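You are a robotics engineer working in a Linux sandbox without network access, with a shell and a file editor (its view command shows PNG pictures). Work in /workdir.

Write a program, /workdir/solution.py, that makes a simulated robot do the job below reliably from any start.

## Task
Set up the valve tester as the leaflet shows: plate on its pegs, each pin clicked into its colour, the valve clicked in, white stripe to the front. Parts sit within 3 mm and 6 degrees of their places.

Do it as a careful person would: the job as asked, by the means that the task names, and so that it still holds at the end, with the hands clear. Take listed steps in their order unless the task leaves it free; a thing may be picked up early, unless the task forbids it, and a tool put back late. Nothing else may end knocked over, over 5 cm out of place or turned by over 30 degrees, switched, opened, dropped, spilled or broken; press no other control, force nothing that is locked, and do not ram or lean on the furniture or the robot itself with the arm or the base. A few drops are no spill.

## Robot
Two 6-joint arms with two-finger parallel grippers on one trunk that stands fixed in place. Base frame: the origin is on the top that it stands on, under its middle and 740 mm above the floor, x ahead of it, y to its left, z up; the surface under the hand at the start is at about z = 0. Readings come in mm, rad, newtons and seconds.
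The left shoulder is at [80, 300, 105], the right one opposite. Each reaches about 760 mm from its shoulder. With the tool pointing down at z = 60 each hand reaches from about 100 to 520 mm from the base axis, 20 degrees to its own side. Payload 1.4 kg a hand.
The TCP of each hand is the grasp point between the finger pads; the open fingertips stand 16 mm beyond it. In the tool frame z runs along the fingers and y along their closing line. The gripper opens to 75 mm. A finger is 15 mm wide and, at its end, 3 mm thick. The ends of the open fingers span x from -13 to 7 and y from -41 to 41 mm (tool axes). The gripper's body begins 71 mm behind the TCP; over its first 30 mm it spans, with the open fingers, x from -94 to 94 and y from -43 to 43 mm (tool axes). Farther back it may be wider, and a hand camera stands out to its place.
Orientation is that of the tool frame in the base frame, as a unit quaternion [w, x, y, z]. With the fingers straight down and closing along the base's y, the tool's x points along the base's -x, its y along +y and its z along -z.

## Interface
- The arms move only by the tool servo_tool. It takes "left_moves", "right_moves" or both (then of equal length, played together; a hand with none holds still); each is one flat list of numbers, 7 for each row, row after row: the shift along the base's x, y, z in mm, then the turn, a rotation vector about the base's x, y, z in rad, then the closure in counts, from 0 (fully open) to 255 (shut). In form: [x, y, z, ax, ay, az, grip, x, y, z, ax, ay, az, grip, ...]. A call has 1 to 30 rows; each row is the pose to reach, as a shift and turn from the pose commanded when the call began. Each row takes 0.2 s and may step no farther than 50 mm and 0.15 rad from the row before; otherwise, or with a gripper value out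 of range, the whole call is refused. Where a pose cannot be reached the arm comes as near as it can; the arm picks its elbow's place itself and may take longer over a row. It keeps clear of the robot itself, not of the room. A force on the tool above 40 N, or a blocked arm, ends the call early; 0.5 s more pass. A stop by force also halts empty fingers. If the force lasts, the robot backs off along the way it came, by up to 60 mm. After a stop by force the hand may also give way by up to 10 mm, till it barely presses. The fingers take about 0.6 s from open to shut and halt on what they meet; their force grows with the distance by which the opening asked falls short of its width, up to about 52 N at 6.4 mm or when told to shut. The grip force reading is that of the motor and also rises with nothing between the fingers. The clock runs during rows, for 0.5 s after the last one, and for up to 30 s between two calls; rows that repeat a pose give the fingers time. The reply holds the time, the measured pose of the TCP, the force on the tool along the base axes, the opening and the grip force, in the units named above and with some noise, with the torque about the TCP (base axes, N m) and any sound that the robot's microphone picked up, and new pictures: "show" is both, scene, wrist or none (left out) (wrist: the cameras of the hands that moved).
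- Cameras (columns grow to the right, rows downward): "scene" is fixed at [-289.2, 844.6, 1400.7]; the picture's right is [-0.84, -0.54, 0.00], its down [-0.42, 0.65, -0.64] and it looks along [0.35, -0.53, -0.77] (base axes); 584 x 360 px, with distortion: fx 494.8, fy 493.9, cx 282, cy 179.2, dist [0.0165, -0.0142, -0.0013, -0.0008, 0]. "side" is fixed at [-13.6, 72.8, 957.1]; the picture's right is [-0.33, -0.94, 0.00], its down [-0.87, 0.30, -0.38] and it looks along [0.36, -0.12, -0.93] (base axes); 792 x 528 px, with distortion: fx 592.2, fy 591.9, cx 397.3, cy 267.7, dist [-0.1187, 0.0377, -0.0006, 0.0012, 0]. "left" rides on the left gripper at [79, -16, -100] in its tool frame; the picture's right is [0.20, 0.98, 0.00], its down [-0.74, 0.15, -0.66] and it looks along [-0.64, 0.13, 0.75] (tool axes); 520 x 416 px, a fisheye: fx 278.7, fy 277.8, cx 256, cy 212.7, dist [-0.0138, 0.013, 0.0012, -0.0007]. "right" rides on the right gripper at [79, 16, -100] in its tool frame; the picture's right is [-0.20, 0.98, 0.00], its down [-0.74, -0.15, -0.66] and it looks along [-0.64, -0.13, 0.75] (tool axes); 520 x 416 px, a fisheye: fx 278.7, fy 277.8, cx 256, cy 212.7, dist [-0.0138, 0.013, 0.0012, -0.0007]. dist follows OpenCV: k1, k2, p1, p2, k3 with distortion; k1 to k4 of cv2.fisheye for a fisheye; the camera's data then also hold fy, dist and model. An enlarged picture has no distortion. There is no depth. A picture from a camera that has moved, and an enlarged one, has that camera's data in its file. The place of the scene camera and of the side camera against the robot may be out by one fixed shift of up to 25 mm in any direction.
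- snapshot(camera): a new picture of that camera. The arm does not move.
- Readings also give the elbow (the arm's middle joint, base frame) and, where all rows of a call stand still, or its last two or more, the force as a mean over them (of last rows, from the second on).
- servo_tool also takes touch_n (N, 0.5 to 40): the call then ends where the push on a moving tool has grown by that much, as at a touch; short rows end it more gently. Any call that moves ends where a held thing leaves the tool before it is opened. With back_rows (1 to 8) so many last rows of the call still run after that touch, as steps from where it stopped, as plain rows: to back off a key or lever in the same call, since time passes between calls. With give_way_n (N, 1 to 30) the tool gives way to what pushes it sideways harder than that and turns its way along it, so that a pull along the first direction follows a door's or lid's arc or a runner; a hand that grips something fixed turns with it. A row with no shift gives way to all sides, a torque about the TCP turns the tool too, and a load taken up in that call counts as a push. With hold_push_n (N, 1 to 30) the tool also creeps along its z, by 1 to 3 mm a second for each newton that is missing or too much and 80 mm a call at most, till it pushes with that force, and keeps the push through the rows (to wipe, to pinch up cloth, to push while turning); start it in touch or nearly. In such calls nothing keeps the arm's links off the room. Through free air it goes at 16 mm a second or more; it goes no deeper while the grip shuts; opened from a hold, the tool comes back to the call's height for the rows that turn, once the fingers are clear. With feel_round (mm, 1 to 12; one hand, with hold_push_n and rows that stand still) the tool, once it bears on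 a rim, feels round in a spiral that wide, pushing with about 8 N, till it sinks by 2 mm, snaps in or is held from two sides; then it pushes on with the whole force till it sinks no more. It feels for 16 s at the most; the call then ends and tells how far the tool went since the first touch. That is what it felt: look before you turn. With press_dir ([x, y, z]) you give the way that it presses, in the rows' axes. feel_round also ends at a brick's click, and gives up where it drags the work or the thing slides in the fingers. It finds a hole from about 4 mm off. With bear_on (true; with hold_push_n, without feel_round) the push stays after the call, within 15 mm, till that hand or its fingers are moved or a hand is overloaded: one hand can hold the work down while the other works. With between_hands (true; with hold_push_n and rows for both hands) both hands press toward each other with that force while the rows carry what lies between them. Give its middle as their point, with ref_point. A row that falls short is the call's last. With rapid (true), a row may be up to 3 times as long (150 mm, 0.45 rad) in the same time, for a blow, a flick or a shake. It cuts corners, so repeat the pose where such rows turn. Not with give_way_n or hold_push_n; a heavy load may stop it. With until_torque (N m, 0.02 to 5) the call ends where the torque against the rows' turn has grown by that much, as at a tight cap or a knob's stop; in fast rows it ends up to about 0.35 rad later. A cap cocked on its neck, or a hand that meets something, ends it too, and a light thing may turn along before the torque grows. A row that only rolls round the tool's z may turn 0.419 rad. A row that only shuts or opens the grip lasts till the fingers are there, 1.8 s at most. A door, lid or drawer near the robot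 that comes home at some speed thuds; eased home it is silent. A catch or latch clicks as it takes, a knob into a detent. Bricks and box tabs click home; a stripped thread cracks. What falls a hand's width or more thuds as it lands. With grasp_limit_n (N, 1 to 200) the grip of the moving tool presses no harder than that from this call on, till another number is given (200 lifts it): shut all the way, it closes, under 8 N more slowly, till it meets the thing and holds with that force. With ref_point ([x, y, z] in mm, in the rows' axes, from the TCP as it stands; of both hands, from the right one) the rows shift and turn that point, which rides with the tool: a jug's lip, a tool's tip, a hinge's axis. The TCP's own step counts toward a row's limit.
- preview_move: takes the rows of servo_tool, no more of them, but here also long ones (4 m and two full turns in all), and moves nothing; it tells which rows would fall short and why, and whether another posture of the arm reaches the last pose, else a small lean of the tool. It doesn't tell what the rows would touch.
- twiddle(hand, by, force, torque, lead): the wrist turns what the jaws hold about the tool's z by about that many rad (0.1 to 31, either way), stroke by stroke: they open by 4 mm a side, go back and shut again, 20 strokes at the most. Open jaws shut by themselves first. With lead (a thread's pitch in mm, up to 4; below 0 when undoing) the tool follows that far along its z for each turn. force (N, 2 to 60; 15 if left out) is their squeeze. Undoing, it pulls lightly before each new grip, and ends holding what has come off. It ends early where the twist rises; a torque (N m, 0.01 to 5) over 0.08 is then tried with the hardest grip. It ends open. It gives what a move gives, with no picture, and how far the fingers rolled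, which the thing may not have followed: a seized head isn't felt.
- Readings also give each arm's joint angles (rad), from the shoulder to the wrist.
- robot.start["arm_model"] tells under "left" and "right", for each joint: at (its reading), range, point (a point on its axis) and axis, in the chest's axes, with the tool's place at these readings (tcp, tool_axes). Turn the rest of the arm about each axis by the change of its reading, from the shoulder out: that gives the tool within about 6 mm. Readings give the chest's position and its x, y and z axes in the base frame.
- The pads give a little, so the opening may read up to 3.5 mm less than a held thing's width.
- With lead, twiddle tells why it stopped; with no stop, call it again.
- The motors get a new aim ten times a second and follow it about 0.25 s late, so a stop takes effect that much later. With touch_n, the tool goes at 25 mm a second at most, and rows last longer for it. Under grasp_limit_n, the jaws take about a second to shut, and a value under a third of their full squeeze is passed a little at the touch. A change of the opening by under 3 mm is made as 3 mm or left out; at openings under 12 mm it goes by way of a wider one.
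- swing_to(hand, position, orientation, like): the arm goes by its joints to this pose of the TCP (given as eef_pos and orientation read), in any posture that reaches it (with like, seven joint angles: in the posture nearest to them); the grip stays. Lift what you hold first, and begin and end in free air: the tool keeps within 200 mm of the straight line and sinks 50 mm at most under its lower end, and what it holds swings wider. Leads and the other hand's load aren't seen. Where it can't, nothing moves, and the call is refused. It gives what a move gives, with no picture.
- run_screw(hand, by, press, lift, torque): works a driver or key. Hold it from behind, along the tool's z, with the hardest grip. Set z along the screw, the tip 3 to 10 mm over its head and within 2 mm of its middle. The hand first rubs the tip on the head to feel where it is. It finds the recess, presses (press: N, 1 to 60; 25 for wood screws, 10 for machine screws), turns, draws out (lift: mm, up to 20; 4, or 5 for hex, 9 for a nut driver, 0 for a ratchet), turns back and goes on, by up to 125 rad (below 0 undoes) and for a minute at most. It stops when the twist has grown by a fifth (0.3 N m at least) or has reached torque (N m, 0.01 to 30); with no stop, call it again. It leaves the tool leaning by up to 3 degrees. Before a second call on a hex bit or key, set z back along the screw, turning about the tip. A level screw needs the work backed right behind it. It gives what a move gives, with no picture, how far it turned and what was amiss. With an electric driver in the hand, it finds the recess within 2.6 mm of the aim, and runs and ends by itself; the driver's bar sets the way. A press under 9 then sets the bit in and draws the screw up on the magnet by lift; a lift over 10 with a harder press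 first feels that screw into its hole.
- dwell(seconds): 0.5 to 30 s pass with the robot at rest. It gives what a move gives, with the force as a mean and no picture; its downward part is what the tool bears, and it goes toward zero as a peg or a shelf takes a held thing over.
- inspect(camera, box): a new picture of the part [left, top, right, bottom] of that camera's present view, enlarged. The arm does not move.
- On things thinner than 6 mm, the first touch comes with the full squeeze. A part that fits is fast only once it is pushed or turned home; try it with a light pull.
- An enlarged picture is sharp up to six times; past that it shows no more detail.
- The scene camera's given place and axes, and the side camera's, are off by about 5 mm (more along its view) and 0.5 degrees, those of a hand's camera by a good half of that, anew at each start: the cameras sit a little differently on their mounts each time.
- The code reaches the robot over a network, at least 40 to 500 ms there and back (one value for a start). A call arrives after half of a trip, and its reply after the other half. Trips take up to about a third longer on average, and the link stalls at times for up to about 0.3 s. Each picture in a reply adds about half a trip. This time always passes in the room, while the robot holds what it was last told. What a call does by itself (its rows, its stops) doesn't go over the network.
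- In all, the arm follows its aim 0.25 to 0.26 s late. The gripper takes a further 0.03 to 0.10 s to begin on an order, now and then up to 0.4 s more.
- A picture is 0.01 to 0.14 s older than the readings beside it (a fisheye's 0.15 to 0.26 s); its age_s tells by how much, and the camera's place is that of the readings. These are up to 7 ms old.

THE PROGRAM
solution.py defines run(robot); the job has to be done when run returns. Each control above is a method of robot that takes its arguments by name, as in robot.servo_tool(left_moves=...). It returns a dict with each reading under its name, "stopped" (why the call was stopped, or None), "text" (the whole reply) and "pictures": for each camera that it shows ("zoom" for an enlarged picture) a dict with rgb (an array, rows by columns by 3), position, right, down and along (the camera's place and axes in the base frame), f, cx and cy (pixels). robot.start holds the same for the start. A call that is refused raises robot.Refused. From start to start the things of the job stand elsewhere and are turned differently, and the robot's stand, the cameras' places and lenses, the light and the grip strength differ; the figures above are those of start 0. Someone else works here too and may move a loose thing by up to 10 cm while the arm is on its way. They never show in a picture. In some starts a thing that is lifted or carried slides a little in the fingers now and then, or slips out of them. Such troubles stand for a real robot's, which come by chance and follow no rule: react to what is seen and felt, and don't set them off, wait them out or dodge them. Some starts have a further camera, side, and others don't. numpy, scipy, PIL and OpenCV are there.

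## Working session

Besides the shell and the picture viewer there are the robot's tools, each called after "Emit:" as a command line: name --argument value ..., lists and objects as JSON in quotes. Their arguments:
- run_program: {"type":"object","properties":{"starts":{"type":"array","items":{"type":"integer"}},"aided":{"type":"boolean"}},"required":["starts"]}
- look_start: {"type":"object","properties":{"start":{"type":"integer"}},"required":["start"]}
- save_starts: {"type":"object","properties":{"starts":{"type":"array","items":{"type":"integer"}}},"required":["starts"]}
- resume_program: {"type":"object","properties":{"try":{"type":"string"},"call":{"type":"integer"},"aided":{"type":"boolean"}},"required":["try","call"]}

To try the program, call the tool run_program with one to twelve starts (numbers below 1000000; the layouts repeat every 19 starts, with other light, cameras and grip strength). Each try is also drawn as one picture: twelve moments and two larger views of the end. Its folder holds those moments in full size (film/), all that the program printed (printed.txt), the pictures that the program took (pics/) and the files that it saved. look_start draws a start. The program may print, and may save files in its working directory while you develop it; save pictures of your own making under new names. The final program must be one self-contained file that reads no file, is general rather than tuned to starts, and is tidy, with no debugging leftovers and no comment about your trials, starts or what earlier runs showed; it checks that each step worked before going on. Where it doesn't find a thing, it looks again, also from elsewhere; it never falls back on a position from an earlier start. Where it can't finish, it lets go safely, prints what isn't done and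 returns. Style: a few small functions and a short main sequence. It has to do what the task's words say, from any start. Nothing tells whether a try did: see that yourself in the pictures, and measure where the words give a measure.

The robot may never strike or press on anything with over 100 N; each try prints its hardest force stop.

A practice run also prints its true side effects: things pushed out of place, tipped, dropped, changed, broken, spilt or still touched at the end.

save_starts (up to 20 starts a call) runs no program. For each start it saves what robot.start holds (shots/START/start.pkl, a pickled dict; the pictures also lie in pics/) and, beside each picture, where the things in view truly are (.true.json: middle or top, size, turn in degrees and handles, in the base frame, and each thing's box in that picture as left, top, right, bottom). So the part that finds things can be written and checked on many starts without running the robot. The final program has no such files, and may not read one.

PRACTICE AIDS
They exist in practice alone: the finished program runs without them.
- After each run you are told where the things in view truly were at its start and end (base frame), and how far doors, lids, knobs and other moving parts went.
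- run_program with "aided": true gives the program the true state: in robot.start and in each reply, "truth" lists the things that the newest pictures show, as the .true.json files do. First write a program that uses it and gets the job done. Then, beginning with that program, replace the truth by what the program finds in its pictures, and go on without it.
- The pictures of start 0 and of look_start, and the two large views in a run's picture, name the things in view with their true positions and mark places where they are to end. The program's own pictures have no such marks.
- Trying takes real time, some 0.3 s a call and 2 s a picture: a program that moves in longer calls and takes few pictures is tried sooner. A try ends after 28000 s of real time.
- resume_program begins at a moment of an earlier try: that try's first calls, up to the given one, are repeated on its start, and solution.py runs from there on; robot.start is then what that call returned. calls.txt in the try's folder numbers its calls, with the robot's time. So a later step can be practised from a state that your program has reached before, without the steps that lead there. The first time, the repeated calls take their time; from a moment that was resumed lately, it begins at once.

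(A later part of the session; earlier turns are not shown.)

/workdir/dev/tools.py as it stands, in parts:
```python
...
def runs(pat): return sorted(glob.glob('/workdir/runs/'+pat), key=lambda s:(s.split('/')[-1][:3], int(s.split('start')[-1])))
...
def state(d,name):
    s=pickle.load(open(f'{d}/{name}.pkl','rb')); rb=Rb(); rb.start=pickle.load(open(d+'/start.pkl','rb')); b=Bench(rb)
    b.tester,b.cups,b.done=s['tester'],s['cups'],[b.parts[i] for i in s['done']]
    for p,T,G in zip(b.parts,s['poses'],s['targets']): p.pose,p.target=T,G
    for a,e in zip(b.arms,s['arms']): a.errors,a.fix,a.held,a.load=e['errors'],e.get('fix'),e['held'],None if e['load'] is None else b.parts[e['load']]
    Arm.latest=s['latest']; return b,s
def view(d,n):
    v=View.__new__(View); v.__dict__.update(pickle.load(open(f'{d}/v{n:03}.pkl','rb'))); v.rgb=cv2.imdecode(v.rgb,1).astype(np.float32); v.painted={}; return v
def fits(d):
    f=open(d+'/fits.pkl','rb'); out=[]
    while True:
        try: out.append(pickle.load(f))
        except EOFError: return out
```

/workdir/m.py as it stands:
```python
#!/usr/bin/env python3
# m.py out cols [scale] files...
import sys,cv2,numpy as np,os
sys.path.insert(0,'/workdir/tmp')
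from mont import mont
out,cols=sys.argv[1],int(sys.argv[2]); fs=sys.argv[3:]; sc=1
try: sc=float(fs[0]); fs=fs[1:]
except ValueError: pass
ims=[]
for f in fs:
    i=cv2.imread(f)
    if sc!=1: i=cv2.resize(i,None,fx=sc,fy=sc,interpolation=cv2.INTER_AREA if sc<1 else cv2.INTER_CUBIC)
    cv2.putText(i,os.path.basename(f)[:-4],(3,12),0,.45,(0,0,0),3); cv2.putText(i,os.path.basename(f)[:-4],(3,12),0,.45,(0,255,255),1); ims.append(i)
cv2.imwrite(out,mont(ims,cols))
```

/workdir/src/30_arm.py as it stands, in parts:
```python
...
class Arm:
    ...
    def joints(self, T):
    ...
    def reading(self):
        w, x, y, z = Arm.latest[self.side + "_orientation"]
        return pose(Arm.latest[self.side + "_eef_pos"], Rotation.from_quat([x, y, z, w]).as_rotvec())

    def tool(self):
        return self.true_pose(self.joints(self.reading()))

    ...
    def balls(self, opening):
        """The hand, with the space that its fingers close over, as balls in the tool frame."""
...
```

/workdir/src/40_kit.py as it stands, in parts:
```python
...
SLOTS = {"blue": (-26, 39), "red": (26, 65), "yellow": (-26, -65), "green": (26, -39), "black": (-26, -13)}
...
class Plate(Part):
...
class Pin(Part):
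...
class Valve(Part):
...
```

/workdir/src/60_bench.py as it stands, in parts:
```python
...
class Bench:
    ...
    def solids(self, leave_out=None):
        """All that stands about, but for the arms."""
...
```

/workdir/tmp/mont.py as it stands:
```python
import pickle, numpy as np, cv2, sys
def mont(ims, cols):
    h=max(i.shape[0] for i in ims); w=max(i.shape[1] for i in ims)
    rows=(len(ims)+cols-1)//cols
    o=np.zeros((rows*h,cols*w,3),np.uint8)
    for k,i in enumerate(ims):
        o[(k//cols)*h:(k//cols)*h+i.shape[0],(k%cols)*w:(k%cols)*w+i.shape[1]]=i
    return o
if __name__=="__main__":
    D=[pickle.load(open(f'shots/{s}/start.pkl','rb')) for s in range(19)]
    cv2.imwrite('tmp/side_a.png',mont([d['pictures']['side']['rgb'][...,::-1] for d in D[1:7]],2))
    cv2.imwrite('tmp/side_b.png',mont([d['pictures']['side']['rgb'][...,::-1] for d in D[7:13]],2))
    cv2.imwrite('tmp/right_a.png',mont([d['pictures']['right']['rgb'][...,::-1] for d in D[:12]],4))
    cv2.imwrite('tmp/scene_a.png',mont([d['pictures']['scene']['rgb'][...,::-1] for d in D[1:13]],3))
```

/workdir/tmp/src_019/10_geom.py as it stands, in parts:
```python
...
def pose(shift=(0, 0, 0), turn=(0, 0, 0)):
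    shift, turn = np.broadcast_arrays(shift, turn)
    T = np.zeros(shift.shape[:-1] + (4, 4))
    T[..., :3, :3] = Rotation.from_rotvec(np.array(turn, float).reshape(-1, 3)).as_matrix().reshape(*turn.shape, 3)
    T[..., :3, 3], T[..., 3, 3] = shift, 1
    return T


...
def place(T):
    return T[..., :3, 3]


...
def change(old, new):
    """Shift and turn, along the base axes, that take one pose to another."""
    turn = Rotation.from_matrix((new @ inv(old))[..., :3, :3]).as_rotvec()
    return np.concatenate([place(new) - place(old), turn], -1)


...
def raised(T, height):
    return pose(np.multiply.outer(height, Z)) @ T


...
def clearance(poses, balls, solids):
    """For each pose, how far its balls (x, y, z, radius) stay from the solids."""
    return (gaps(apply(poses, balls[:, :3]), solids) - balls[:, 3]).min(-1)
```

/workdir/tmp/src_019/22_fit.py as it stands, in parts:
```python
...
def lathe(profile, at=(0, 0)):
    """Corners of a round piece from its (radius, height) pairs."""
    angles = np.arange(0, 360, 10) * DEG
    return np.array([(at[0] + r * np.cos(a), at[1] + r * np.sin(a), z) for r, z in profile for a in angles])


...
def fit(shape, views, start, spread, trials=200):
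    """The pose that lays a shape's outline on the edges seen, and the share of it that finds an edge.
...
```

```bash
cd /workdir && ls runs/020_start152 | grep -v -E "^[vo][0-9]" ; python m.py tmp/a.png 3 1 runs/020_start152/o090.jpg runs/020_start152/o091.jpg runs/020_start152/o092.jpg runs/020_start152/o093.jpg runs/020_start152/o094.jpg runs/020_start152/o095.jpg; cat > tmp/w1.py <<'E'
exec(open('/workdir/dev/tools.py').read())
d='runs/020_start152'
b,s=state(d,'trouble378'); p=b.parts[4]; a=b.arms[1]
print(s['latest']['text'])
print('pin',place(p.pose),p.pose[:3,2]); print('cups',b.cups)
T=a.tool(); print(T, a.joints(a.reading()))
g=s['go'][1]; print(raised(g,-38))
for o in (21,11): print(o,clearance(T,a.balls(o),b.solids(p)))
E
python tmp/w1.py
```

```text
cal.pkl
calls.txt
film
film.png
fits.pkl
out.txt
pics
plan146.pkl
plan197.pkl
plan259.pkl
plan304.pkl
plan356.pkl
plan387.pkl
plan464.pkl
plan48.pkl
plan526.pkl
plan588.pkl
plan91.pkl
printed.txt
solution.py
start.pkl
trouble378.pkl
time: 597.0
left_eef_pos: [312.3, 302.3, 252.4]
left_orientation: [0.275, 0.023, 0.961, 0.023]
left_ft_force: [-0.3, 0.5, -0.4]
left_mean force: [0.3, -0.23, -0.55]
left_torque: [-0.01, 0.03, 0.01]
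left_gripper_width: 74.7
left_gripper_force: 0.1
left_joint angles: [0.026, -0.3, 0.0, 1.604, 1.279, 1.616, -0.035]
left_elbow: [1.9, 301.9, 357.1]
right_eef_pos: [256.6, -193.2, 27.0]
right_orientation: [0.111, 0.899, -0.338, 0.257]
right_ft_force: [-2.2, -2.6, -0.1]
right_mean force: [-5.4, 0.37, 14.0]
right_torque: [-0.13, -0.03, 0.01]
right_gripper_width: 11.1
right_gripper_force: 51.7
right_joint angles: [1.077, 0.044, 0.0, 2.416, 0.853, 2.115, -1.297]
right_elbow: [75.0, -271.9, 369.0]
right joints allow a turn about the tool's z of: [3.665, -0.698]
chest position: [0.3, -0.1, 104.9]
chest axes: [[1.0, 0.0, 0.0], [0.0, 1.0, 0.0], [0.0, 0.0, 1.0]]
stops so far: 1, the hardest at 40 N
stopped in row 1 (right hand): the force on the tool passed its limit at 40 N (the readings are from after the stop); the commanded pose is now the measured one
pin [ 275.63 -207.11   16.61] [-0.59  0.81 -0.  ]
cups [array([ 286.63, -309.82,   30.87]), array([ 336.95, -285.3 ,   31.51]), array([ 287.37, -259.6 ,   31.43]), array([ 286.6 , -210.27,   31.94]), array([ 335.81, -235.11,   33.  ])]
[[   0.65   -0.63    0.42  256.85]
 [  -0.51   -0.77   -0.38 -195.3 ]
 [   0.57    0.03   -0.82   32.88]
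 [   0.      0.      0.      1.  ]] [ 1.08  0.04  2.42  0.85 -0.54  1.3 ]
[[   0.65   -0.63    0.42  259.08]
 [  -0.53   -0.78   -0.34 -191.37]
 [   0.54    0.     -0.84   28.45]
 [   0.      0.      0.      1.  ]]
21 9.408534774780273
11 9.565544128417969
```

View /workdir/tmp/a.png

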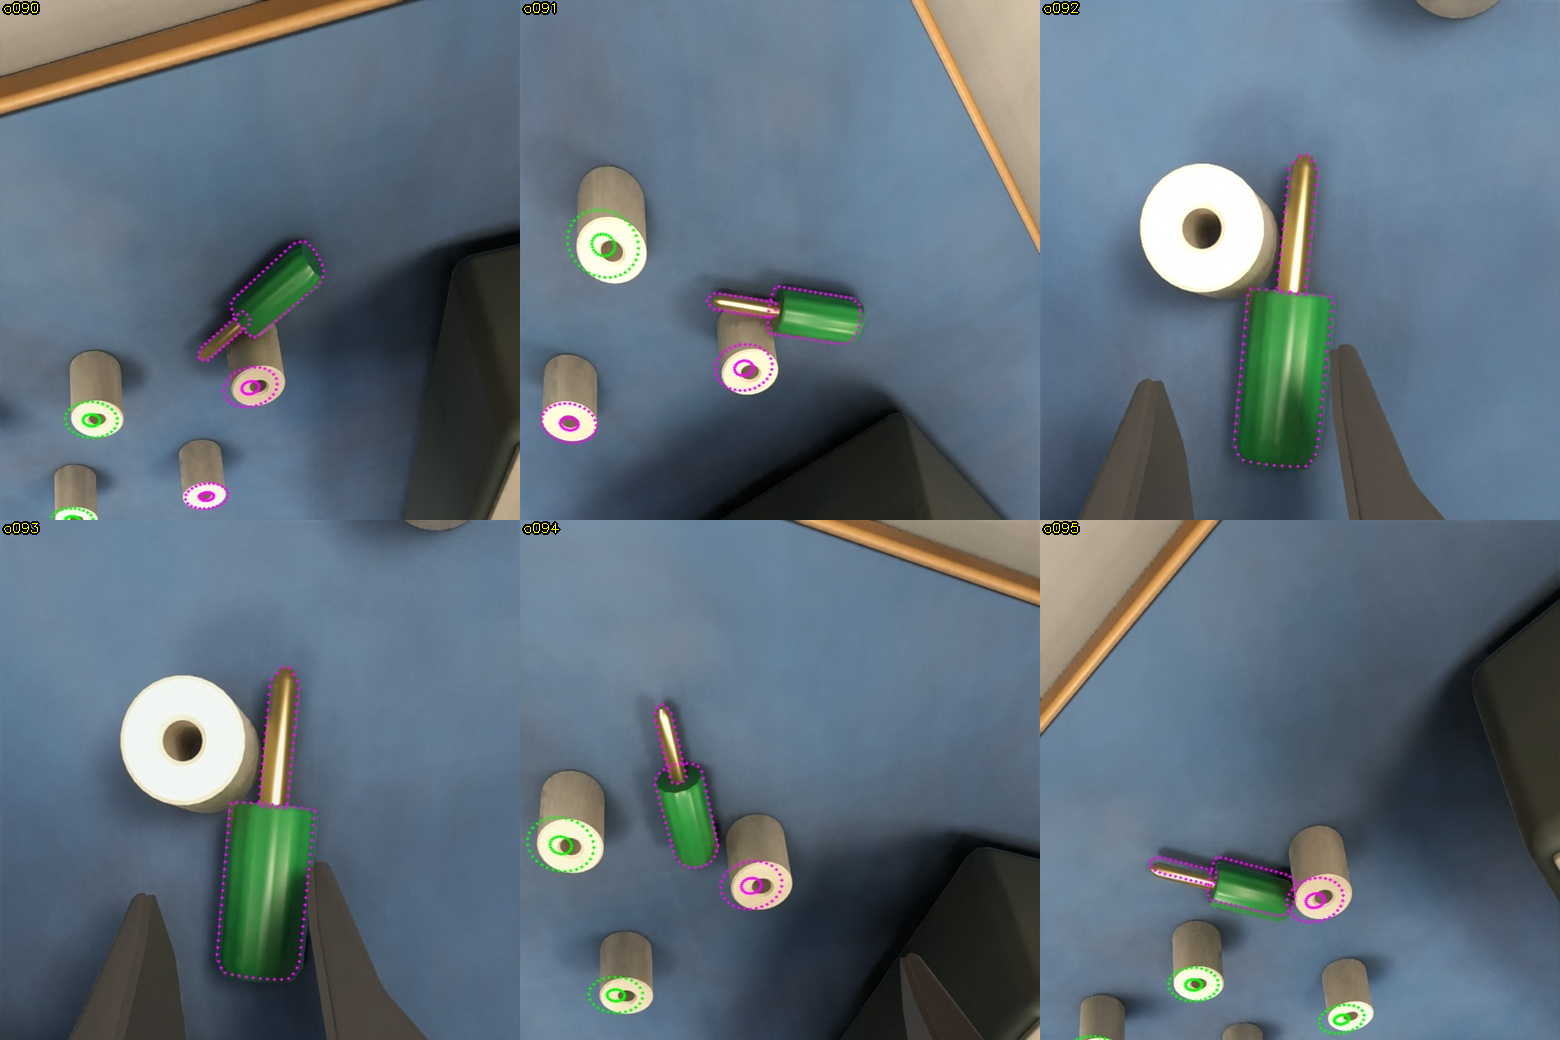

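```bash
cd /workdir && awk '/===== yellow/,/===== green/' runs/020_start159/out.txt | grep -v "preview ref" | cut -c1-200 | sed -n 12,75p; cat runs/020_start152/printed.txt | tail -20
```

```text
   [264 406s] r n3 [0. 0. 0.]  pos [ 204.1 -204.9   26.8] F [-2.  -0.4 20.5] w 13.3  
   [268 414s] r n3 [0. 0. 0.]  pos [ 211.1 -210.   128.9] F [ 0.   1.  -1.2] w 74.9  
[271 419s]   STUDY yellow pin v65 0.83 [ 195.7 -178.8   16.7] z-axis [-49.  87.   0.] hd 119
[331 419s] plan yellow pin 1.0s right tool z [ 13. -23. -97.] x [ 47. -84.  26.] grip [-12.    0.   24.2] rest None
[331 419s] -- pick
   [332 432s] r n3 [0. 0. 0.]  pos [ 181.2 -205.6  133.1] F [-0.5  1.5  0.1] w 21.3  
[338 443s]   fit pick [67] 0.81 moved [-2.4  0.7  0.3 -0.  -0.  -0.1]
[341 446s]   fit pick [68] 0.81 moved [-0.7  0.4  0.4  0.   0.   0.5]
   [344 450s] r n3 [0. 0. 0.]  pos [ 187.7 -161.    30.7] F [-0.2  2.1  3.3] w 11.0  
[345 452s] -- insert
[354 468s]   fit measure ['l71 0.96 [ 0.1 -0.9 -0.2]', 72] 0.68 moved [-0.6  0.3 -0.9  0.2  0.3  0.1]
[354 468s]   fit measure better 0.75 moved [-1.7 -0.5 -1.5  2.  -1.5  0.1]
[354 468s]      off [-0.9  0.3 29.7  1.9 -1.  -0.1]
[354 468s] -- line_up
[357 470s]   fit measure ['l73 0.93 [-0.1  0.2  0.2]', 74] 0.73 moved [ 0.1  0.1 -0.4  0.1  0.   0. ]
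[357 470s]   fit measure better 0.74 moved [ 0.   0.  -0.1  0.3  0.1  0. ]
[357 470s]      off [-0.   0.7 21.2  0.6 -0.6  0. ]
[363 478s]      blocked at [-0.2 -0.   3.7]
[364 480s] -- line_up
[368 483s]   fit measure ['l75 0.95 [0.  0.3 0.1]', 76] 0.74 moved [ 1.   0.   0.2 -0.1 -0.3 -0.1]
[368 483s]   fit measure better 0.75 moved [ 1.1  0.2  0.3 -0.4 -0.1 -0.1]
[368 483s]      off [ 1.5 -0.4 22.7 -0.2 -0.2 -0.1]
[373 488s]   fit measure ['l77 0.95 [ 0.  -0.7 -0.4]', 78] 0.74 moved [ 0.3  0.5 -0.4  0.3 -0.4  0. ]
[373 488s]   fit measure better 0.74 moved [ 0.6  0.6  0.4 -0.   0.   0. ]
[373 488s]      off [ 1.1  0.3 21.1 -0.  -0.1  0. ]
[385 500s]   fit measure ['l79 0.88 [-0.2 -0.7 -0.4]', 80] 0.58 moved [-0.1  0.1  0.3 -0.1  0.3  0. ]
[385 500s]   fit measure better 0.58 moved [-1.  -0.4  8.5  1.  -1.7  0. ]
[385 500s]      off [ 0.4  1.3 15.1  1.  -1.8 -0.1]
[386 503s] -- line_up
[388 503s]   fit measure ['l81 0.91 [ 0.1 -0.7 -0.3]', 82] 0.58 moved [ 0.6  0.3 -0.4  0.4 -0.6 -0. ]
[388 503s]   fit measure better 0.63 moved [ 0.3 -0.  -1.2  1.5 -2.4  0. ]
[388 503s]      off [-0.4  0.9 16.4  0.4 -1.1  0.4]
[395 512s]      blocked at [-0.8  0.   4.5]
[400 519s]      blocked at [1.1 0.9 6.7]
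[402 519s]   fit measure ['l83 0.90 [0.  0.4 0.3]', 84] 0.58 moved [-0.4 -0.2  0.5 -0.2  0.1  0. ]
[402 519s]      off [ 0.6  0.8 14.2  0.   0.3  0.3]
[403 521s] -- line_up
[405 521s]   fit measure ['l85 0.91 [0.1 0.5 0.3]', 86] 0.59 moved [ 1.1  0.5 -0.2  0.9 -1.2 -0. ]
[405 521s]   fit measure better 0.59 moved [ 0.9  0.1 -2.2  2.1 -1.9 -0.1]
[405 521s]      off [-1.9 -0.6 15.7  0.3  0.5  0.5]
[413 533s]      blocked at [-3.2 -1.5  1.8]
[415 533s]   fit measure ['l87 0.95 [ 0.  -0.6 -0.4]', 88] 0.57 moved [ 0.6  0.3 -2.2  0.3 -0.1 -0. ]
[415 533s]   fit measure better 0.61 moved [ 1.5  0.6 -5.7  0.9 -0.9 -0. ]
[415 533s]      off [-2.  -1.  17.8 -1.   0.8  1. ]
[418 536s]   fit measure ['l89 0.96 [ 0.1 -0.7 -0.3]', 90] 0.65 moved [ 0.9  0.5 -2.1 -0.   0.   0. ]
[418 536s]   fit measure better 0.74 moved [-0.2 -0.2 -3.4  1.1 -1.8  0.1]
[418 536s]      off [-5.3 -2.9 19.6 -1.  -0.2  0.9]
[422 541s]   fit measure ['l91 0.95 [-0.   0.4  0.3]', 92] 0.67 moved [-0.7 -0.4  0.  -0.1  0.  -0. ]
[422 541s]   fit measure better 0.68 moved [-0.5 -0.2  0.2 -1.1  1.9 -0.1]
[422 541s]      off [-2.2 -0.6 20.4 -0.8  2.  -0.2]
[426 545s]   fit measure ['l93 0.95 [ 0.  -0.7 -0.5]', 94] 0.69 moved [ 0.6  0.4  0.2  0.8 -1.3  0.1]
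[426 545s]      off [ 1.3 -0.7 20.3  0.6 -1.4  0.1]
[431 550s]   fit measure ['l95 0.94 [ 0.1 -0.9 -0.4]', 96] 0.68 moved [-0.5 -0.3  0.  -0.8  1.3 -0.1]
[431 550s]   fit measure better 0.68 moved [-0.7 -0.5 -0.1  0.  -0.1 -0. ]
[431 550s]      off [-0.4 -0.7 20.4 -0.3 -0.1 -0. ]
[442 561s]   fit measure ['l97 0.91 [-0.1 -0.7 -0.7]', 98] 0.60 moved [-1.2 -1.   0.8 -1.1  1.6 -0.1]
[442 561s]      off [ 0.   0.9  6.2 -0.4  1.5 -0.2]
[442 561s] -- let_go
   [443 564s] r n3 [0. 0. 0.]  pos [243.9 -47.6 121.6] F [0.  1.5 2.4] w 22.0  
[446 566s]   fit in_place [99, 100] 0.59 moved [0.5 0.  4.1 0.3 0.1 0. ]
[446 566s]   fit in_place better 0.79 moved [0.4 0.  2.6 0.3 0.2 0. ]
[446 566s] NOT HOME  [0.4 0.  7.6 0.3 0.2 0. ]
   [450 577s] r n3 [0. 0. 0.]  pos [254.6 -62.4 238.1] F [-1.8 -1.  -1.2] w 74.9  
[453 581s]   STUDY yellow pin v101 0.72 [244.6 -31.8 104.9] z-axis [  0.  -1. 100.] hd 31
Setback: the right arm stopped: stopped in row 1 (right hand): the force on the tool passed its limit at 40 N (the readings are from after the stop); the commanded pose is now the measured one.
```

```bash
cd /workdir && awk '/===== black/,/===== valve/' runs/020_start166/out.txt | grep -v "preview ref" | grep -v "fit measure" | cut -c1-200 | head -110
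```

```text
[896 965s] ===== black pin
   [900 980s] r n3 [0. 0. 0.]  pos [ 267.6 -285.5  130.3] F [0.2 0.1 2.4] w 75.0  
[904 989s]   STUDY black pin v116 0.64 [ 255.1 -262.1   16.8] z-axis [-63. -78.  -0.] hd -129
[928 989s] plan black pin 0.2s right tool z [ 22.  50. -84.] x [34. 77. 54.] grip [-11.7   2.   33.3] rest None
[928 989s] -- pick
   [929 1001s] r n3 [0. 0. 0.]  pos [ 245.4 -258.5  112. ] F [ 0.1 -0.2  0.5] w 20.5  
[933 1008s]   fit pick [118] 0.71 moved [-1.8  1.9 -0.1 -0.   0.  -0.3]
[936 1012s]   fit pick [119] 0.70 moved [-0.   0.5 -0.1 -0.   0.   0.2]
   [939 1017s] r n3 [0. 0. 0.]  pos [ 245.5 -290.1   32.5] F [-1.4 -0.9  2.9] w 10.3  
[940 1019s] -- insert
[951 1040s]      off [-1.4  0.6 31.1 -3.3  4.1  0.1]
[951 1040s] -- line_up
[954 1043s]      off [ 0.2  0.7 19.2 -0.4  1.  -0.2]
[959 1051s]      blocked at [-0.5 -3.2  6.1]
[960 1053s] -- line_up
[964 1056s]      off [-0.2 -0.1 21.  -0.   0.2 -0.1]
[970 1066s]      blocked at [-1.8 -2.8  6.3]
[971 1068s] -- line_up
[975 1071s]      off [ 0.   0.7 20.7 -0.   0.1  0.1]
[981 1080s]      blocked at [-0.8 -4.2  5.9]
[982 1082s] -- line_up
[986 1085s]      off [-1.1  0.  23.  -0.2  0.5  0.3]
[992 1095s]      blocked at [-1.  -4.   6.3]
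[993 1097s] TROUBLE the black pin does not find its way in
[993 1097s] -- back_off
[997 1112s] -- insert
[1007 1133s]      off [ 0.8  0.7 32.  -0.3  0.5  0.2]
[1007 1133s] -- line_up
[1010 1136s]      off [-0.7 -0.2 19.6 -0.8  0.7  0.2]
[1016 1146s]      blocked at [-1.5 -2.1  6.1]
[1017 1148s] -- line_up
[1019 1148s]      off [-3.9 -6.1 22.3 -2.4  2.4 -0.2]
[1024 1155s]      off [-0.3 -0.2 21.7  0.1 -0.2 -0.1]
   [1027 1160s] r n3 [-1.7 -1.7 -4.4]  pos [236.2  -0.9 152.1] F [-1.6 -2.   0.6] w 0.0 stopped in row 3 (right hand): the held thing left the tool; the commanded pose is now the measured one {'stoppe
[1027 1160s] TROUBLE the right arm stopped: stopped in row 3 (right hand): the held thing left the tool; the commanded pose is now the measured one
[1027 1160s] -- back_off
[1034 1180s]   STUDY black pin v142 0.62 [238.6  33.6 103.8] z-axis [81. 59. -0.] hd 36
[1088 1180s] plan black pin 13.5s left tool z [-21. -15. -97.] x [ 78.  57. -26.] grip [-12.   -0.   -4.8] rest [194.5 181.3  17. ]
[1088 1180s] -- pick
   [1089 1214s] l n3 [0. 0. 0.]  pos [237.7  28.5 217.5] F [-0.4  3.  -3.6] w 21.4  
[1097 1230s]   fit pick [144] 0.48 moved [-1.  -1.9  0.1  0.  -0.   1.3]
[1100 1234s]   fit pick [145] 0.56 moved [-1.9 -1.2  0.2  0.  -0.  -0.6]
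   [1105 1241s] l n3 [0. 0. 0.]  pos [237.1  32.2 116.8] F [ 1.5 -1.7  5. ] w 2.8  
[1106 1244s] -- lay_down
[1114 1258s] -- let_go
   [1115 1260s] l n3 [0. 0. 0.]  pos [191.3 182.2  29.1] F [ 0.  -0.5  0.7] w 13.7  
   [1119 1272s] l n3 [0. 0. 0.]  pos [186.4 210.5 131.9] F [ 1.8  1.4 -0.6] w 75.0  
[1122 1278s]   STUDY black pin v146 0.75 [197.3 183.9  16.2] z-axis [50. 86. -0.] hd 60
[1166 1278s] plan black pin 1.0s left tool z [-27. -48. -84.] x [-42. -72.  55.] grip [-11.7   0.   24.6] rest None
[1166 1278s] -- pick
   [1167 1297s] l n3 [0. 0. 0.]  pos [175.9 193.5 111.4] F [ 1.2  2.6 -1.5] w 20.4  
[1171 1304s]   fit pick [148] 0.78 moved [-3.7 -0.1  0.3  0.  -0.  -0.1]
[1174 1307s]   fit pick [149] 0.80 moved [ 0.2 -0.1  0.2  0.  -0.  -0. ]
   [1177 1313s] l n3 [0. 0. 0.]  pos [206.9 208.3  30.6] F [0.8 0.7 2.8] w 10.9  
[1178 1315s] -- insert
   [1180 1321s] r n3 [0. 0. 0.]  pos [ 184.9 -118.   211.2] F [-1.5  1.2  1. ] w 75.0  
[1189 1337s]      off [ 1.5  0.7 29.8 -0.5 -0.7  0.1]
[1189 1337s] -- line_up
[1193 1341s]      off [ 1.2  1.2 22.   0.1 -0.3  0. ]
[1196 1345s]      off [-0.4  0.8 23.1  0.2  0.3 -0.1]
[1209 1361s]      off [-0.  -1.3  7.4  0.4  0.2 -0.2]
[1209 1361s] -- let_go
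   [1210 1364s] l n3 [0. 0. 0.]  pos [244.2  22.1 113.7] F [-0.2 -0.3  3.5] w 21.8  
[1213 1366s]   fit in_place [160, 161] 0.27 moved [ 1.1  0.6 -0.9 -0.1  0.2 -0. ]
[1213 1366s]   fit in_place better 0.30 moved [ 1.5  0.6  1.3 -0.1  0.3 -0. ]
[1213 1366s] NOT HOME  [ 1.5  0.6  6.3 -0.1  0.3 -0. ]
   [1217 1378s] l n3 [0. 0. 0.]  pos [263.5  27.4 205.8] F [-0.1  0.2  0.5] w 75.0  
[1220 1382s]   STUDY black pin v162 0.40 [250.7   4.2 117.7] z-axis [ -0.   0. 100.] hd 0
[1224 1390s]   seen black pin v164 0.48 [252.5   4.2 117.9] z-axis [  0.   0. 100.] hd -0
[1224 1390s] survey (20, 0) 2.9s cups [(286, -185), (237, -160), (235, -209), (285, -235), (234, -258)]
[1228 1400s]   STUDY black pin v166 0.40 [252.8   2.2 117.8] z-axis [ -0.  -0. 100.] hd -0
[1233 1416s]   seen black pin v168 0.35 [17.7 29.   6.3] z-axis [-51. -86.   0.] hd -121
[1233 1416s] survey (-110, -130) 2.0s cups [(285, -235), (234, -258), (286, -184), (235, -209), (238, -158)]
[1238 1431s] survey (-110, 130) 2.5s cups [(285, -235), (234, -258), (286, -184), (235, -209), (238, -158), (170, 13)]
[1243 1445s]   seen valve v172 0.64 [ 364.6 -207.8   28.3] z-axis [ -0.   1. 100.] hd 24
[1243 1445s] survey (10, -240) 2.4s cups [(170, 13), (234, -261), (285, -237), (235, -211), (236, -162), (286, -187)]
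[1248 1459s] survey (30, 250) 1.5s cups [(170, 13), (234, -261), (285, -237), (235, -211), (236, -162), (286, -187)]
[1253 1473s]   seen black pin v176 0.35 [ 310.3 -354.2    6.1] z-axis [-100.   -4.   -0.] hd -178
[1253 1473s] survey (30, -400) 1.2s cups [(170, 13), (235, -211), (236, -162), (286, -187), (233, -263), (284, -237)]
[1258 1487s] survey (30, 400) 1.2s cups [(170, 13), (235, -211), (236, -162), (286, -187), (233, -263), (284, -237)]
[1258 1487s] TROUBLE the black pin is not to be seen
[1258 1487s] -- back_off
[1264 1499s]   seen black pin v180 0.42 [252.8   1.5 118.1] z-axis [  0.   0. 100.] hd -0
[1264 1499s] survey (20, 0) 2.2s cups [(170, 13), (235, -211), (236, -162), (286, -187), (233, -263), (284, -237)]
[1268 1506s]   STUDY black pin v182 0.48 [249.5  -2.6 103.6] z-axis [ 16. -99.  -0.] hd -81
[1268 1506s] plan black pin 2.9s right tool z [ -8.  49. -87.] x [ 14. -85. -50.] grip [-11.9  -0.   15.8] rest [ 335.9 -266.5   17. ]
[1268 1506s] -- pick
   [1270 1518s] r n3 [0. 0. 0.]  pos [ 312.9 -291.9  257. ] F [-1.1  0.1 -0.4] w 21.4  
[1274 1526s]   fit pick [184] 0.22 moved [-2.   0.1  0.  -0.  -0.   1.6]
[1281 1536s]   fit pick [185] 0.26 moved [ 0.4 -1.1 -0.3  0.   0.   1.1]
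   [1286 1544s] r n3 [0. 0. 0.]  pos [248.5  -7.9 120.6] F [ 0.  -0.6  1.1] w 0.0  
   [1287 1546s] r n3 [0. 0. 0.]  pos [249.   -7.5 120.4] F [-0.8 -1.2  0.5] w 21.0  
[1287 1546s] TROUBLE the black pin is not between the fingers
[1287 1546s] -- back_off
   [1293 1562s] r n3 [0. 0. 0.]  pos [260.2 -13.4 239.2] F [-2.8 -1.9 -3.9] w 75.0  
[1301 1583s] survey (20, 0) 3.1s cups [(170, 13), (235, -211), (236, -162), (286, -187), (233, -263), (284, -237)]
[1306 1599s]   seen black pin v190 0.57 [121.   -0.1   6.5] z-axis [100.   9.   0.] hd 5
[1306 1599s] survey (-110, -130) 2.5s cups [(170, 13), (233, -263), (237, -160), (236, -210), (286, -185), (285, -235)]
[1310 1610s]   STUDY black pin v192 0.60 [120.3   0.3   6.5] z-axis [99. 14.  0.] hd 8
[1310 1610s] TROUBLE no grip reaches the black pin
[1310 1610s] GAVE UP black pin
[1310 1610s] -- back_off
[1313 1622s] ===== valve
```

```bash
cd /workdir && export OMP_NUM_THREADS=1 && cat > tmp/w2.py <<'E'
exec(open('/workdir/dev/tools.py').read())
parts={p.name:p for p in [Plate(),*(Pin(c) for c in SLOTS),Valve()]}
R=[]
for d in runs('020*'):
    F=[f for f in fits(d) if f['caller']=='in_place' and 'pin' in f['part']]
    for f,g in zip(F[::2],F[1::2]):
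        p=parts[f['part']]; vs=[]
        for n,c in f['views']: v=view(d,n); v.camera=c; vs.append(v)
        body=p.shape[0][0]; top=lathe([(5,24)]); base=lathe([(6,0),(6,.1)])
        out=f"{d[-3:]} v{vs[0].n:3} {p.name[:5]:6}"
        for sh in (p.sunk,[(body,p.shiny),(body,None)],[(body,None)]):
            r=[fit(sh,vs,h['start'],h['spread']) for h in (f,g)]
            out+=' | '+' '.join(f"{x[1]:.2f}({change(f['start'],x[0])[2]:4.1f})" for x in r)
            out+=f" null {max(fit(sh,vs,pose(o)@f['start'],f['spread'])[1] for o in ((0,13,0),(13,0,0),(0,-13,0))):.2f}"
        print(out,flush=True)
E
python tmp/w2.py
```

```text
152 v 44 blue   | 0.35(-0.5) 0.23( 3.6) null 0.19 | 0.65(-0.5) 0.64(-0.0) null 0.40 | 0.99(-0.3) 0.92( 0.0) null 0.59
152 v 64 red p  | 0.68( 6.3) 0.67( 6.4) null 0.26 | 0.75( 6.4) 0.75( 6.4) null 0.59 | 0.78( 4.9) 0.85( 6.4) null 0.62
152 v 76 red p  | 0.68(-0.6) 0.50( 1.4) null 0.18 | 0.77(-0.5) 0.75( 0.1) null 0.44 | 0.85(-0.0) 0.77( 0.8) null 0.43
152 v 88 yello  | 0.74(-0.3) 0.61( 0.6) null 0.33 | 0.82(-0.3) 0.83(-0.2) null 0.43 | 0.94(-0.3) 0.82( 0.5) null 0.47
152 v110 green  | 0.54(-1.0) 0.45( 0.3) null 0.25 | 0.69(-1.0) 0.69( 0.2) null 0.35 | 0.87( 0.2) 0.78( 1.3) null 0.49
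152 v124 black  | 0.65(-0.6) 0.48( 2.3) null 0.18 | 0.82(-0.4) 0.79(-0.1) null 0.45 | 0.94(-0.1) 0.92(-0.0) null 0.44
153 v 52 blue   | 0.37(-1.1) 0.55( 7.5) null 0.24 | 0.65( 6.7) 0.72( 7.5) null 0.44 | 0.78( 5.6) 0.87( 7.0) null 0.65
153 v 64 blue   | 0.47(-0.6) 0.28( 3.2) null 0.16 | 0.67(-0.7) 0.65( 0.4) null 0.31 | 0.87(-0.7) 0.77( 0.6) null 0.45
153 v 80 red p  | 0.68(-1.2) 0.51( 1.4) null 0.18 | 0.79(-1.2) 0.76(-0.2) null 0.50 | 0.89(-0.3) 0.78( 0.9) null 0.53
153 v 98 yello  | 0.64( 5.6) 0.64( 5.6) null 0.36 | 0.78( 5.6) 0.79( 5.7) null 0.59 | 0.94( 5.6) 0.94( 5.7) null 0.79
153 v112 yello  | 0.61(-0.5) 0.41( 3.4) null 0.22 | 0.75(-0.4) 0.79(-0.1) null 0.43 | 0.92(-0.4) 0.74( 0.9) null 0.47
153 v132 green  | 0.49( 4.0) 0.60( 5.5) null 0.18 | 0.74( 5.3) 0.77( 6.5) null 0.35 | 0.88( 5.2) 0.92( 6.5) null 0.61
153 v144 green  | 0.60(-0.8) 0.41( 1.4) null 0.20 | 0.76(-0.8) 0.69(-0.0) null 0.43 | 0.90(-0.7) 0.75( 0.6) null 0.48
153 v156 black  | 0.68(-0.6) 0.50( 2.9) null 0.17 | 0.83(-0.6) 0.82(-0.6) null 0.37 | 0.96(-0.6) 0.86(-0.1) null 0.55
154 v 58 blue   | 0.44( 4.4) 0.55( 6.3) null 0.32 | 0.65( 5.8) 0.70( 6.4) null 0.46 | 0.83( 5.8) 0.87( 5.8) null 0.61
154 v 70 blue   | 0.48(-0.1) 0.47(-0.1) null 0.17 | 0.73(-0.1) 0.73(-0.1) null 0.36 | 0.98(-0.1) 0.97(-0.1) null 0.51
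154 v 82 red p  | 0.67(-0.6) 0.49( 3.1) null 0.16 | 0.76(-0.7) 0.76(-0.2) null 0.38 | 0.88(-0.3) 0.75( 1.1) null 0.49
154 v 94 yello  | 0.67(-0.4) 0.57( 0.5) null 0.35 | 0.75(-0.4) 0.76( 0.4) null 0.47 | 0.88(-0.2) 0.86( 0.4) null 0.47
154 v112 green  | 0.57( 5.6) 0.66( 6.2) null 0.41 | 0.72( 5.7) 0.80( 6.2) null 0.58 | 0.82( 4.4) 0.94( 6.2) null 0.71
154 v124 green  | 0.54(-0.6) 0.43( 0.2) null 0.20 | 0.74(-0.6) 0.75(-0.6) null 0.34 | 0.92(-0.6) 0.84( 0.1) null 0.54
154 v138 black  | 0.78( 5.6) 0.78( 5.6) null 0.42 | 0.87( 5.6) 0.87( 5.6) null 0.57 | 0.98( 5.6) 0.94( 5.6) null 0.73
154 v150 black  | 0.77(-0.6) 0.50( 1.6) null 0.28 | 0.84(-0.6) 0.85(-0.5) null 0.48 | 0.94(-0.6) 0.71( 0.7) null 0.56
159 v 43 blue   | 0.48(-1.1) 0.33( 2.7) null 0.11 | 0.68(-1.1) 0.61(-0.4) null 0.29 | 0.85(-0.4) 0.77( 0.2) null 0.44
159 v 59 red p  | 0.67(-0.3) 0.48( 2.3) null 0.15 | 0.77(-0.3) 0.82(-0.2) null 0.32 | 0.90(-0.3) 0.78( 0.9) null 0.45
159 v 99 yello  | 0.59( 4.1) 0.79( 7.6) null 0.33 | 0.72( 5.8) 0.84( 7.7) null 0.44 | 0.73( 2.8) 0.80( 5.9) null 0.58
159 v113 yello  | 0.64(-1.0) 0.46( 2.7) null 0.28 | 0.77(-0.9) 0.77(-0.8) null 0.43 | 0.92(-1.0) 0.73( 0.3) null 0.50
159 v125 green  | 0.56(-0.7) 0.55(-0.6) null 0.25 | 0.72(-0.7) 0.76(-0.7) null 0.42 | 0.93(-0.7) 0.82( 0.0) null 0.60
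159 v137 black  | 0.62(-0.9) 0.45( 2.1) null 0.28 | 0.76(-1.1) 0.69( 0.1) null 0.42 | 0.90(-0.7) 0.73( 1.4) null 0.55
162 v 49 blue   | 0.63( 5.4) 0.64( 5.4) null 0.15 | 0.80( 5.5) 0.80( 5.5) null 0.36 | 0.93( 5.4) 0.96( 5.5) null 0.56
162 v 65 blue   | 0.42(-0.3) 0.42(-0.3) null 0.14 | 0.67(-0.3) 0.67(-0.3) null 0.41 | 0.92(-0.3) 0.86( 0.3) null 0.47
162 v 85 yello  | 0.70(-0.1) 0.57( 0.5) null 0.26 | 0.82(-0.1) 0.82(-0.0) null 0.37 | 0.92(-0.1) 0.84( 0.5) null 0.47
162 v 97 green  | 0.58(-0.5) 0.34( 2.9) null 0.10 | 0.75(-0.5) 0.74(-0.5) null 0.31 | 0.92(-0.5) 0.74( 0.6) null 0.44
162 v109 black  | 0.66(-0.4) 0.49( 3.1) null 0.29 | 0.81(-0.4) 0.81(-0.4) null 0.42 | 0.97(-0.4) 0.98(-0.4) null 0.52
163 v 39 blue   | 0.46(-0.9) 0.27( 3.1) null 0.22 | 0.66(-0.8) 0.66(-0.3) null 0.46 | 0.92(-0.4) 0.70( 0.4) null 0.60
163 v 51 red p  | 0.67(-0.1) 0.50( 2.2) null 0.13 | 0.82(-0.2) 0.75( 0.2) null 0.33 | 0.88( 0.1) 0.81( 0.6) null 0.53
163 v 63 yello  | 0.63(-0.2) 0.53( 0.7) null 0.34 | 0.79(-0.2) 0.79(-0.1) null 0.46 | 0.94(-0.2) 0.88( 0.6) null 0.60
163 v 81 green  | 0.44( 4.0) 0.62( 7.1) null 0.39 | 0.79( 6.9) 0.78( 7.1) null 0.57 | 0.88( 5.9) 0.95( 7.0) null 0.77
163 v 93 green  | 0.52(-1.1) 0.49(-0.4) null 0.15 | 0.73(-1.0) 0.77(-0.9) null 0.46 | 0.90(-0.8) 0.88(-0.6) null 0.53
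163 v111 black  | 0.74( 5.6) 0.82( 6.3) null 0.47 | 0.79( 5.8) 0.90( 6.4) null 0.62 | 0.83( 5.6) 0.95( 6.4) null 0.75
163 v123 black  | 0.73(-0.9) 0.73(-0.2) null 0.40 | 0.82(-0.9) 0.83(-0.2) null 0.54 | 0.94(-0.8) 0.90(-0.2) null 0.69
164 v 45 blue   | 0.43( 3.4) 0.51( 5.5) null 0.22 | 0.70( 5.5) 0.69( 5.5) null 0.41 | 0.81( 4.8) 0.88( 5.5) null 0.63
164 v 61 blue   | 0.53(-0.7) 0.30( 4.6) null 0.19 | 0.71(-0.7) 0.73(-0.7) null 0.30 | 0.90(-0.7) 0.84(-0.1) null 0.46
164 v 75 red p  | 0.69(-0.9) 0.59( 0.2) null 0.18 | 0.81(-0.4) 0.73( 0.1) null 0.43 | 0.87( 0.1) 0.86( 0.1) null 0.49
164 v 87 yello  | 0.62(-0.4) 0.46( 3.5) null 0.27 | 0.74(-1.0) 0.73(-0.4) null 0.44 | 0.88(-0.5) 0.70( 1.6) null 0.54
164 v105 green  | 0.61(-0.7) 0.61(-0.2) null 0.22 | 0.75(-0.6) 0.76(-0.2) null 0.50 | 0.82( 0.3) 0.78( 0.5) null 0.61
164 v123 black  | 0.69( 5.8) 0.79( 6.6) null 0.30 | 0.84( 6.6) 0.84( 6.6) null 0.50 | 0.84( 5.9) 0.90( 6.6) null 0.70
164 v135 black  | 0.71( 0.2) 0.58( 1.2) null 0.15 | 0.79( 0.3) 0.82( 0.4) null 0.35 | 0.88( 0.3) 0.79( 1.0) null 0.50
166 v 41 blue   | 0.52(-1.1) 0.33( 3.3) null 0.09 | 0.62(-0.8) 0.59( 0.4) null 0.36 | 0.83(-0.1) 0.81( 0.4) null 0.35
166 v 57 red p  | 0.68(-0.7) 0.49( 3.4) null 0.17 | 0.77(-0.7) 0.74(-0.0) null 0.39 | 0.86(-0.7) 0.73( 1.6) null 0.48
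166 v 71 yello  | 0.61(-0.6) 0.40( 3.6) null 0.28 | 0.74(-0.7) 0.74(-0.6) null 0.48 | 0.87(-0.6) 0.71( 0.2) null 0.51
166 v102 green  | 0.43(-0.6) 0.55( 6.8) null 0.33 | 0.69( 6.8) 0.76( 7.7) null 0.55 | 0.75( 5.8) 0.90( 7.7) null 0.71
166 v114 green  | 0.64(-1.0) 0.57(-0.5) null 0.15 | 0.79(-0.8) 0.79(-0.6) null 0.39 | 0.93(-0.6) 0.68( 0.7) null 0.52
166 v160 black  | 0.27(-0.9) 0.30( 6.3) null 0.18 | 0.37(-1.3) 0.39( 8.7) null 0.36 | 0.52(-0.1) 0.48( 3.2) null 0.56
168 v 39 blue   | 0.49(-0.9) 0.51(-0.3) null 0.20 | 0.70(-0.9) 0.72(-0.8) null 0.43 | 0.89(-0.9) 0.88(-0.4) null 0.54
168 v 53 red p  | 0.66(-0.6) 0.47( 2.6) null 0.16 | 0.77(-0.5) 0.70( 0.3) null 0.30 | 0.87( 0.1) 0.85( 0.4) null 0.42
168 v 71 yello  | 0.57( 4.3) 0.81( 6.8) null 0.34 | 0.89( 6.8) 0.89( 6.8) null 0.47 | 0.77( 4.6) 0.97( 6.8) null 0.63
168 v 83 yello  | 0.66(-0.6) 0.38( 1.0) null 0.19 | 0.80(-0.6) 0.78(-0.6) null 0.44 | 0.93(-0.6) 0.78( 0.2) null 0.42
168 v 95 green  | 0.61(-0.6) 0.61(-0.5) null 0.19 | 0.77(-0.6) 0.77(-0.5) null 0.47 | 0.95(-0.6) 0.94(-0.5) null 0.59
168 v109 black  | 0.53( 4.8) 0.78( 6.9) null 0.39 | 0.76( 5.8) 0.85( 6.9) null 0.57 | 0.85( 5.8) 0.92( 6.9) null 0.75
168 v123 black  | 0.79(-0.6) 0.61( 0.3) null 0.28 | 0.87(-0.6) 0.88(-0.6) null 0.49 | 0.95(-0.6) 0.80( 0.2) null 0.53
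169 v 52 blue   | 0.51( 6.0) 0.53( 6.2) null 0.42 | 0.75( 6.2) 0.76( 6.2) null 0.57 | 0.98( 6.1) 0.98( 6.2) null 0.75
169 v 68 blue   | 0.52(-0.7) 0.52(-0.6) null 0.13 | 0.71(-0.6) 0.71(-0.6) null 0.34 | 0.91(-0.6) 0.82( 0.1) null 0.47
169 v 80 red p  | 0.70(-1.3) 0.57( 0.6) null 0.16 | 0.78(-1.3) 0.83(-1.1) null 0.30 | 0.89(-1.3) 0.80( 0.5) null 0.55
169 v 94 yello  | 0.70(-0.5) 0.66( 0.0) null 0.42 | 0.82(-0.2) 0.79(-0.0) null 0.50 | 0.92(-0.0) 0.92( 0.0) null 0.65
169 v112 green  | 0.50(-0.0) 0.56( 7.1) null 0.30 | 0.64(-0.0) 0.73( 7.1) null 0.59 | 0.72( 2.3) 0.86( 6.2) null 0.68
169 v124 green  | 0.60(-0.8) 0.60(-0.5) null 0.22 | 0.76(-0.8) 0.76(-0.6) null 0.40 | 0.91(-0.7) 0.69( 0.7) null 0.56
169 v138 black  | 0.68(-0.3) 0.61( 1.9) null 0.22 | 0.82(-0.2) 0.80(-0.2) null 0.47 | 0.93(-0.2) 0.93(-0.1) null 0.62
```

```bash
cd /workdir && grep -h "STUDY.*pin" runs/020*/out.txt | awk '{gsub(/[\[\]]/," "); if ($10>80) print $4,$7,$10}' | sort | tr '\n' ';'; echo; grep -h "STUDY.*pin" runs/020*/out.txt | awk '{gsub(/[\[\]]/," "); if ($10<25) print $4,$7}' | sort | tr '\n' ';'; echo;  grep -h "STUDY.*pin" runs/020*/out.txt | awk '{gsub(/[\[\]]/," "); if ($10>25 && $10<80) print $4,$7}' | sort | tr '\n' ';'; echo; grep -h "fit pick" runs/020*/out.txt | awk '{print $6}' | sort -n | head -40 | tr '\n' ' '
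```

```text
black 0.40 117.7;black 0.40 117.8;black 0.48 103.6;black 0.59 104.;black 0.62 103.8;black 0.67 103.3;black 0.75 105.;black 0.80 105.1;blue 0.45 103.4;blue 0.50 103.3;blue 0.50 104.1;blue 0.51 104.4;blue 0.52 103.2;blue 0.52 105.3;green 0.54 104.7;green 0.55 103.7;green 0.59 104.;green 0.63 104.8;green 0.68 103.6;red 0.71 103.9;yellow 0.61 104.5;yellow 0.70 103.5;yellow 0.72 104.9;
black 0.52;black 0.58;black 0.60;black 0.61;black 0.64;black 0.65;black 0.68;black 0.71;black 0.75;blue 0.66;blue 0.71;blue 0.73;blue 0.74;blue 0.74;blue 0.75;blue 0.78;blue 0.79;blue 0.79;blue 0.82;blue 0.82;blue 0.83;green 0.71;green 0.78;green 0.81;green 0.81;green 0.81;green 0.81;green 0.82;green 0.83;green 0.83;green 0.86;green 0.86;green 0.86;green 0.87;green 0.87;green 0.88;red 0.69;red 0.75;red 0.78;red 0.83;red 0.87;yellow 0.69;yellow 0.80;yellow 0.83;yellow 0.83;yellow 0.87;yellow 0.88;
black 0.71;black 0.72;black 0.73;black 0.77;black 0.78;blue 0.62;blue 0.65;blue 0.69;blue 0.70;blue 0.70;green 0.70;green 0.71;green 0.71;green 0.72;red 0.74;red 0.74;red 0.76;red 0.78;red 0.78;red 0.79;red 0.80;red 0.81;yellow 0.68;yellow 0.71;yellow 0.71;yellow 0.73;yellow 0.73;yellow 0.73;yellow 0.76;
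0.01 0.10 0.12 0.12 0.13 0.16 0.18 0.19 0.21 0.22 0.25 0.26 0.26 0.30 0.31 0.34 0.38 0.40 0.42 0.42 0.42 0.42 0.42 0.45 0.45 0.45 0.47 0.47 0.48 0.48 0.49 0.49 0.49 0.50 0.50 0.50 0.51 0.51 0.51 0.52 
```

```bash
cd /workdir && grep -H "STUDY blue" runs/020*/out.txt | cut -c1-120 | grep " 10[345]" ; python m.py tmp/a.png 4 0.75 runs/020_start153/o054.jpg runs/020_start153/o055.jpg runs/020_start153/o056.jpg runs/020_start153/o057.jpg runs/020_start162/o051.jpg runs/020_start162/o052.jpg runs/020_start162/o053.jpg runs/020_start162/o054.jpg runs/020_start166/o160.jpg runs/020_start166/o161.jpg runs/020_start166/o162.jpg runs/020_start166/o163.jpg
```

```text
runs/020_start153/out.txt:[214 462s]   STUDY blue pin v54 0.52 [284.9  60.9 105.3] z-axis [  0.  -0. 100.] hd 44
runs/020_start154/out.txt:[216 487s]   STUDY blue pin v60 0.51 [298.1 -31.2 104.4] z-axis [  0.   0. 100.] hd 106
runs/020_start162/out.txt:[184 332s]   STUDY blue pin v51 0.50 [241.1  16.  103.3] z-axis [  0.   0. 100.] hd 46
runs/020_start162/out.txt:[217 373s]   STUDY blue pin v55 0.45 [241.   15.4 103.4] z-axis [  0.   0. 100.] hd 46
runs/020_start164/out.txt:[152 286s]   STUDY blue pin v47 0.52 [259.4  62.6 103.2] z-axis [  0.  -0. 100.] hd 44
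runs/020_start169/out.txt:[185 331s]   STUDY blue pin v54 0.50 [298.6 112.8 104.1] z-axis [  0.   0. 100.] hd -1
```

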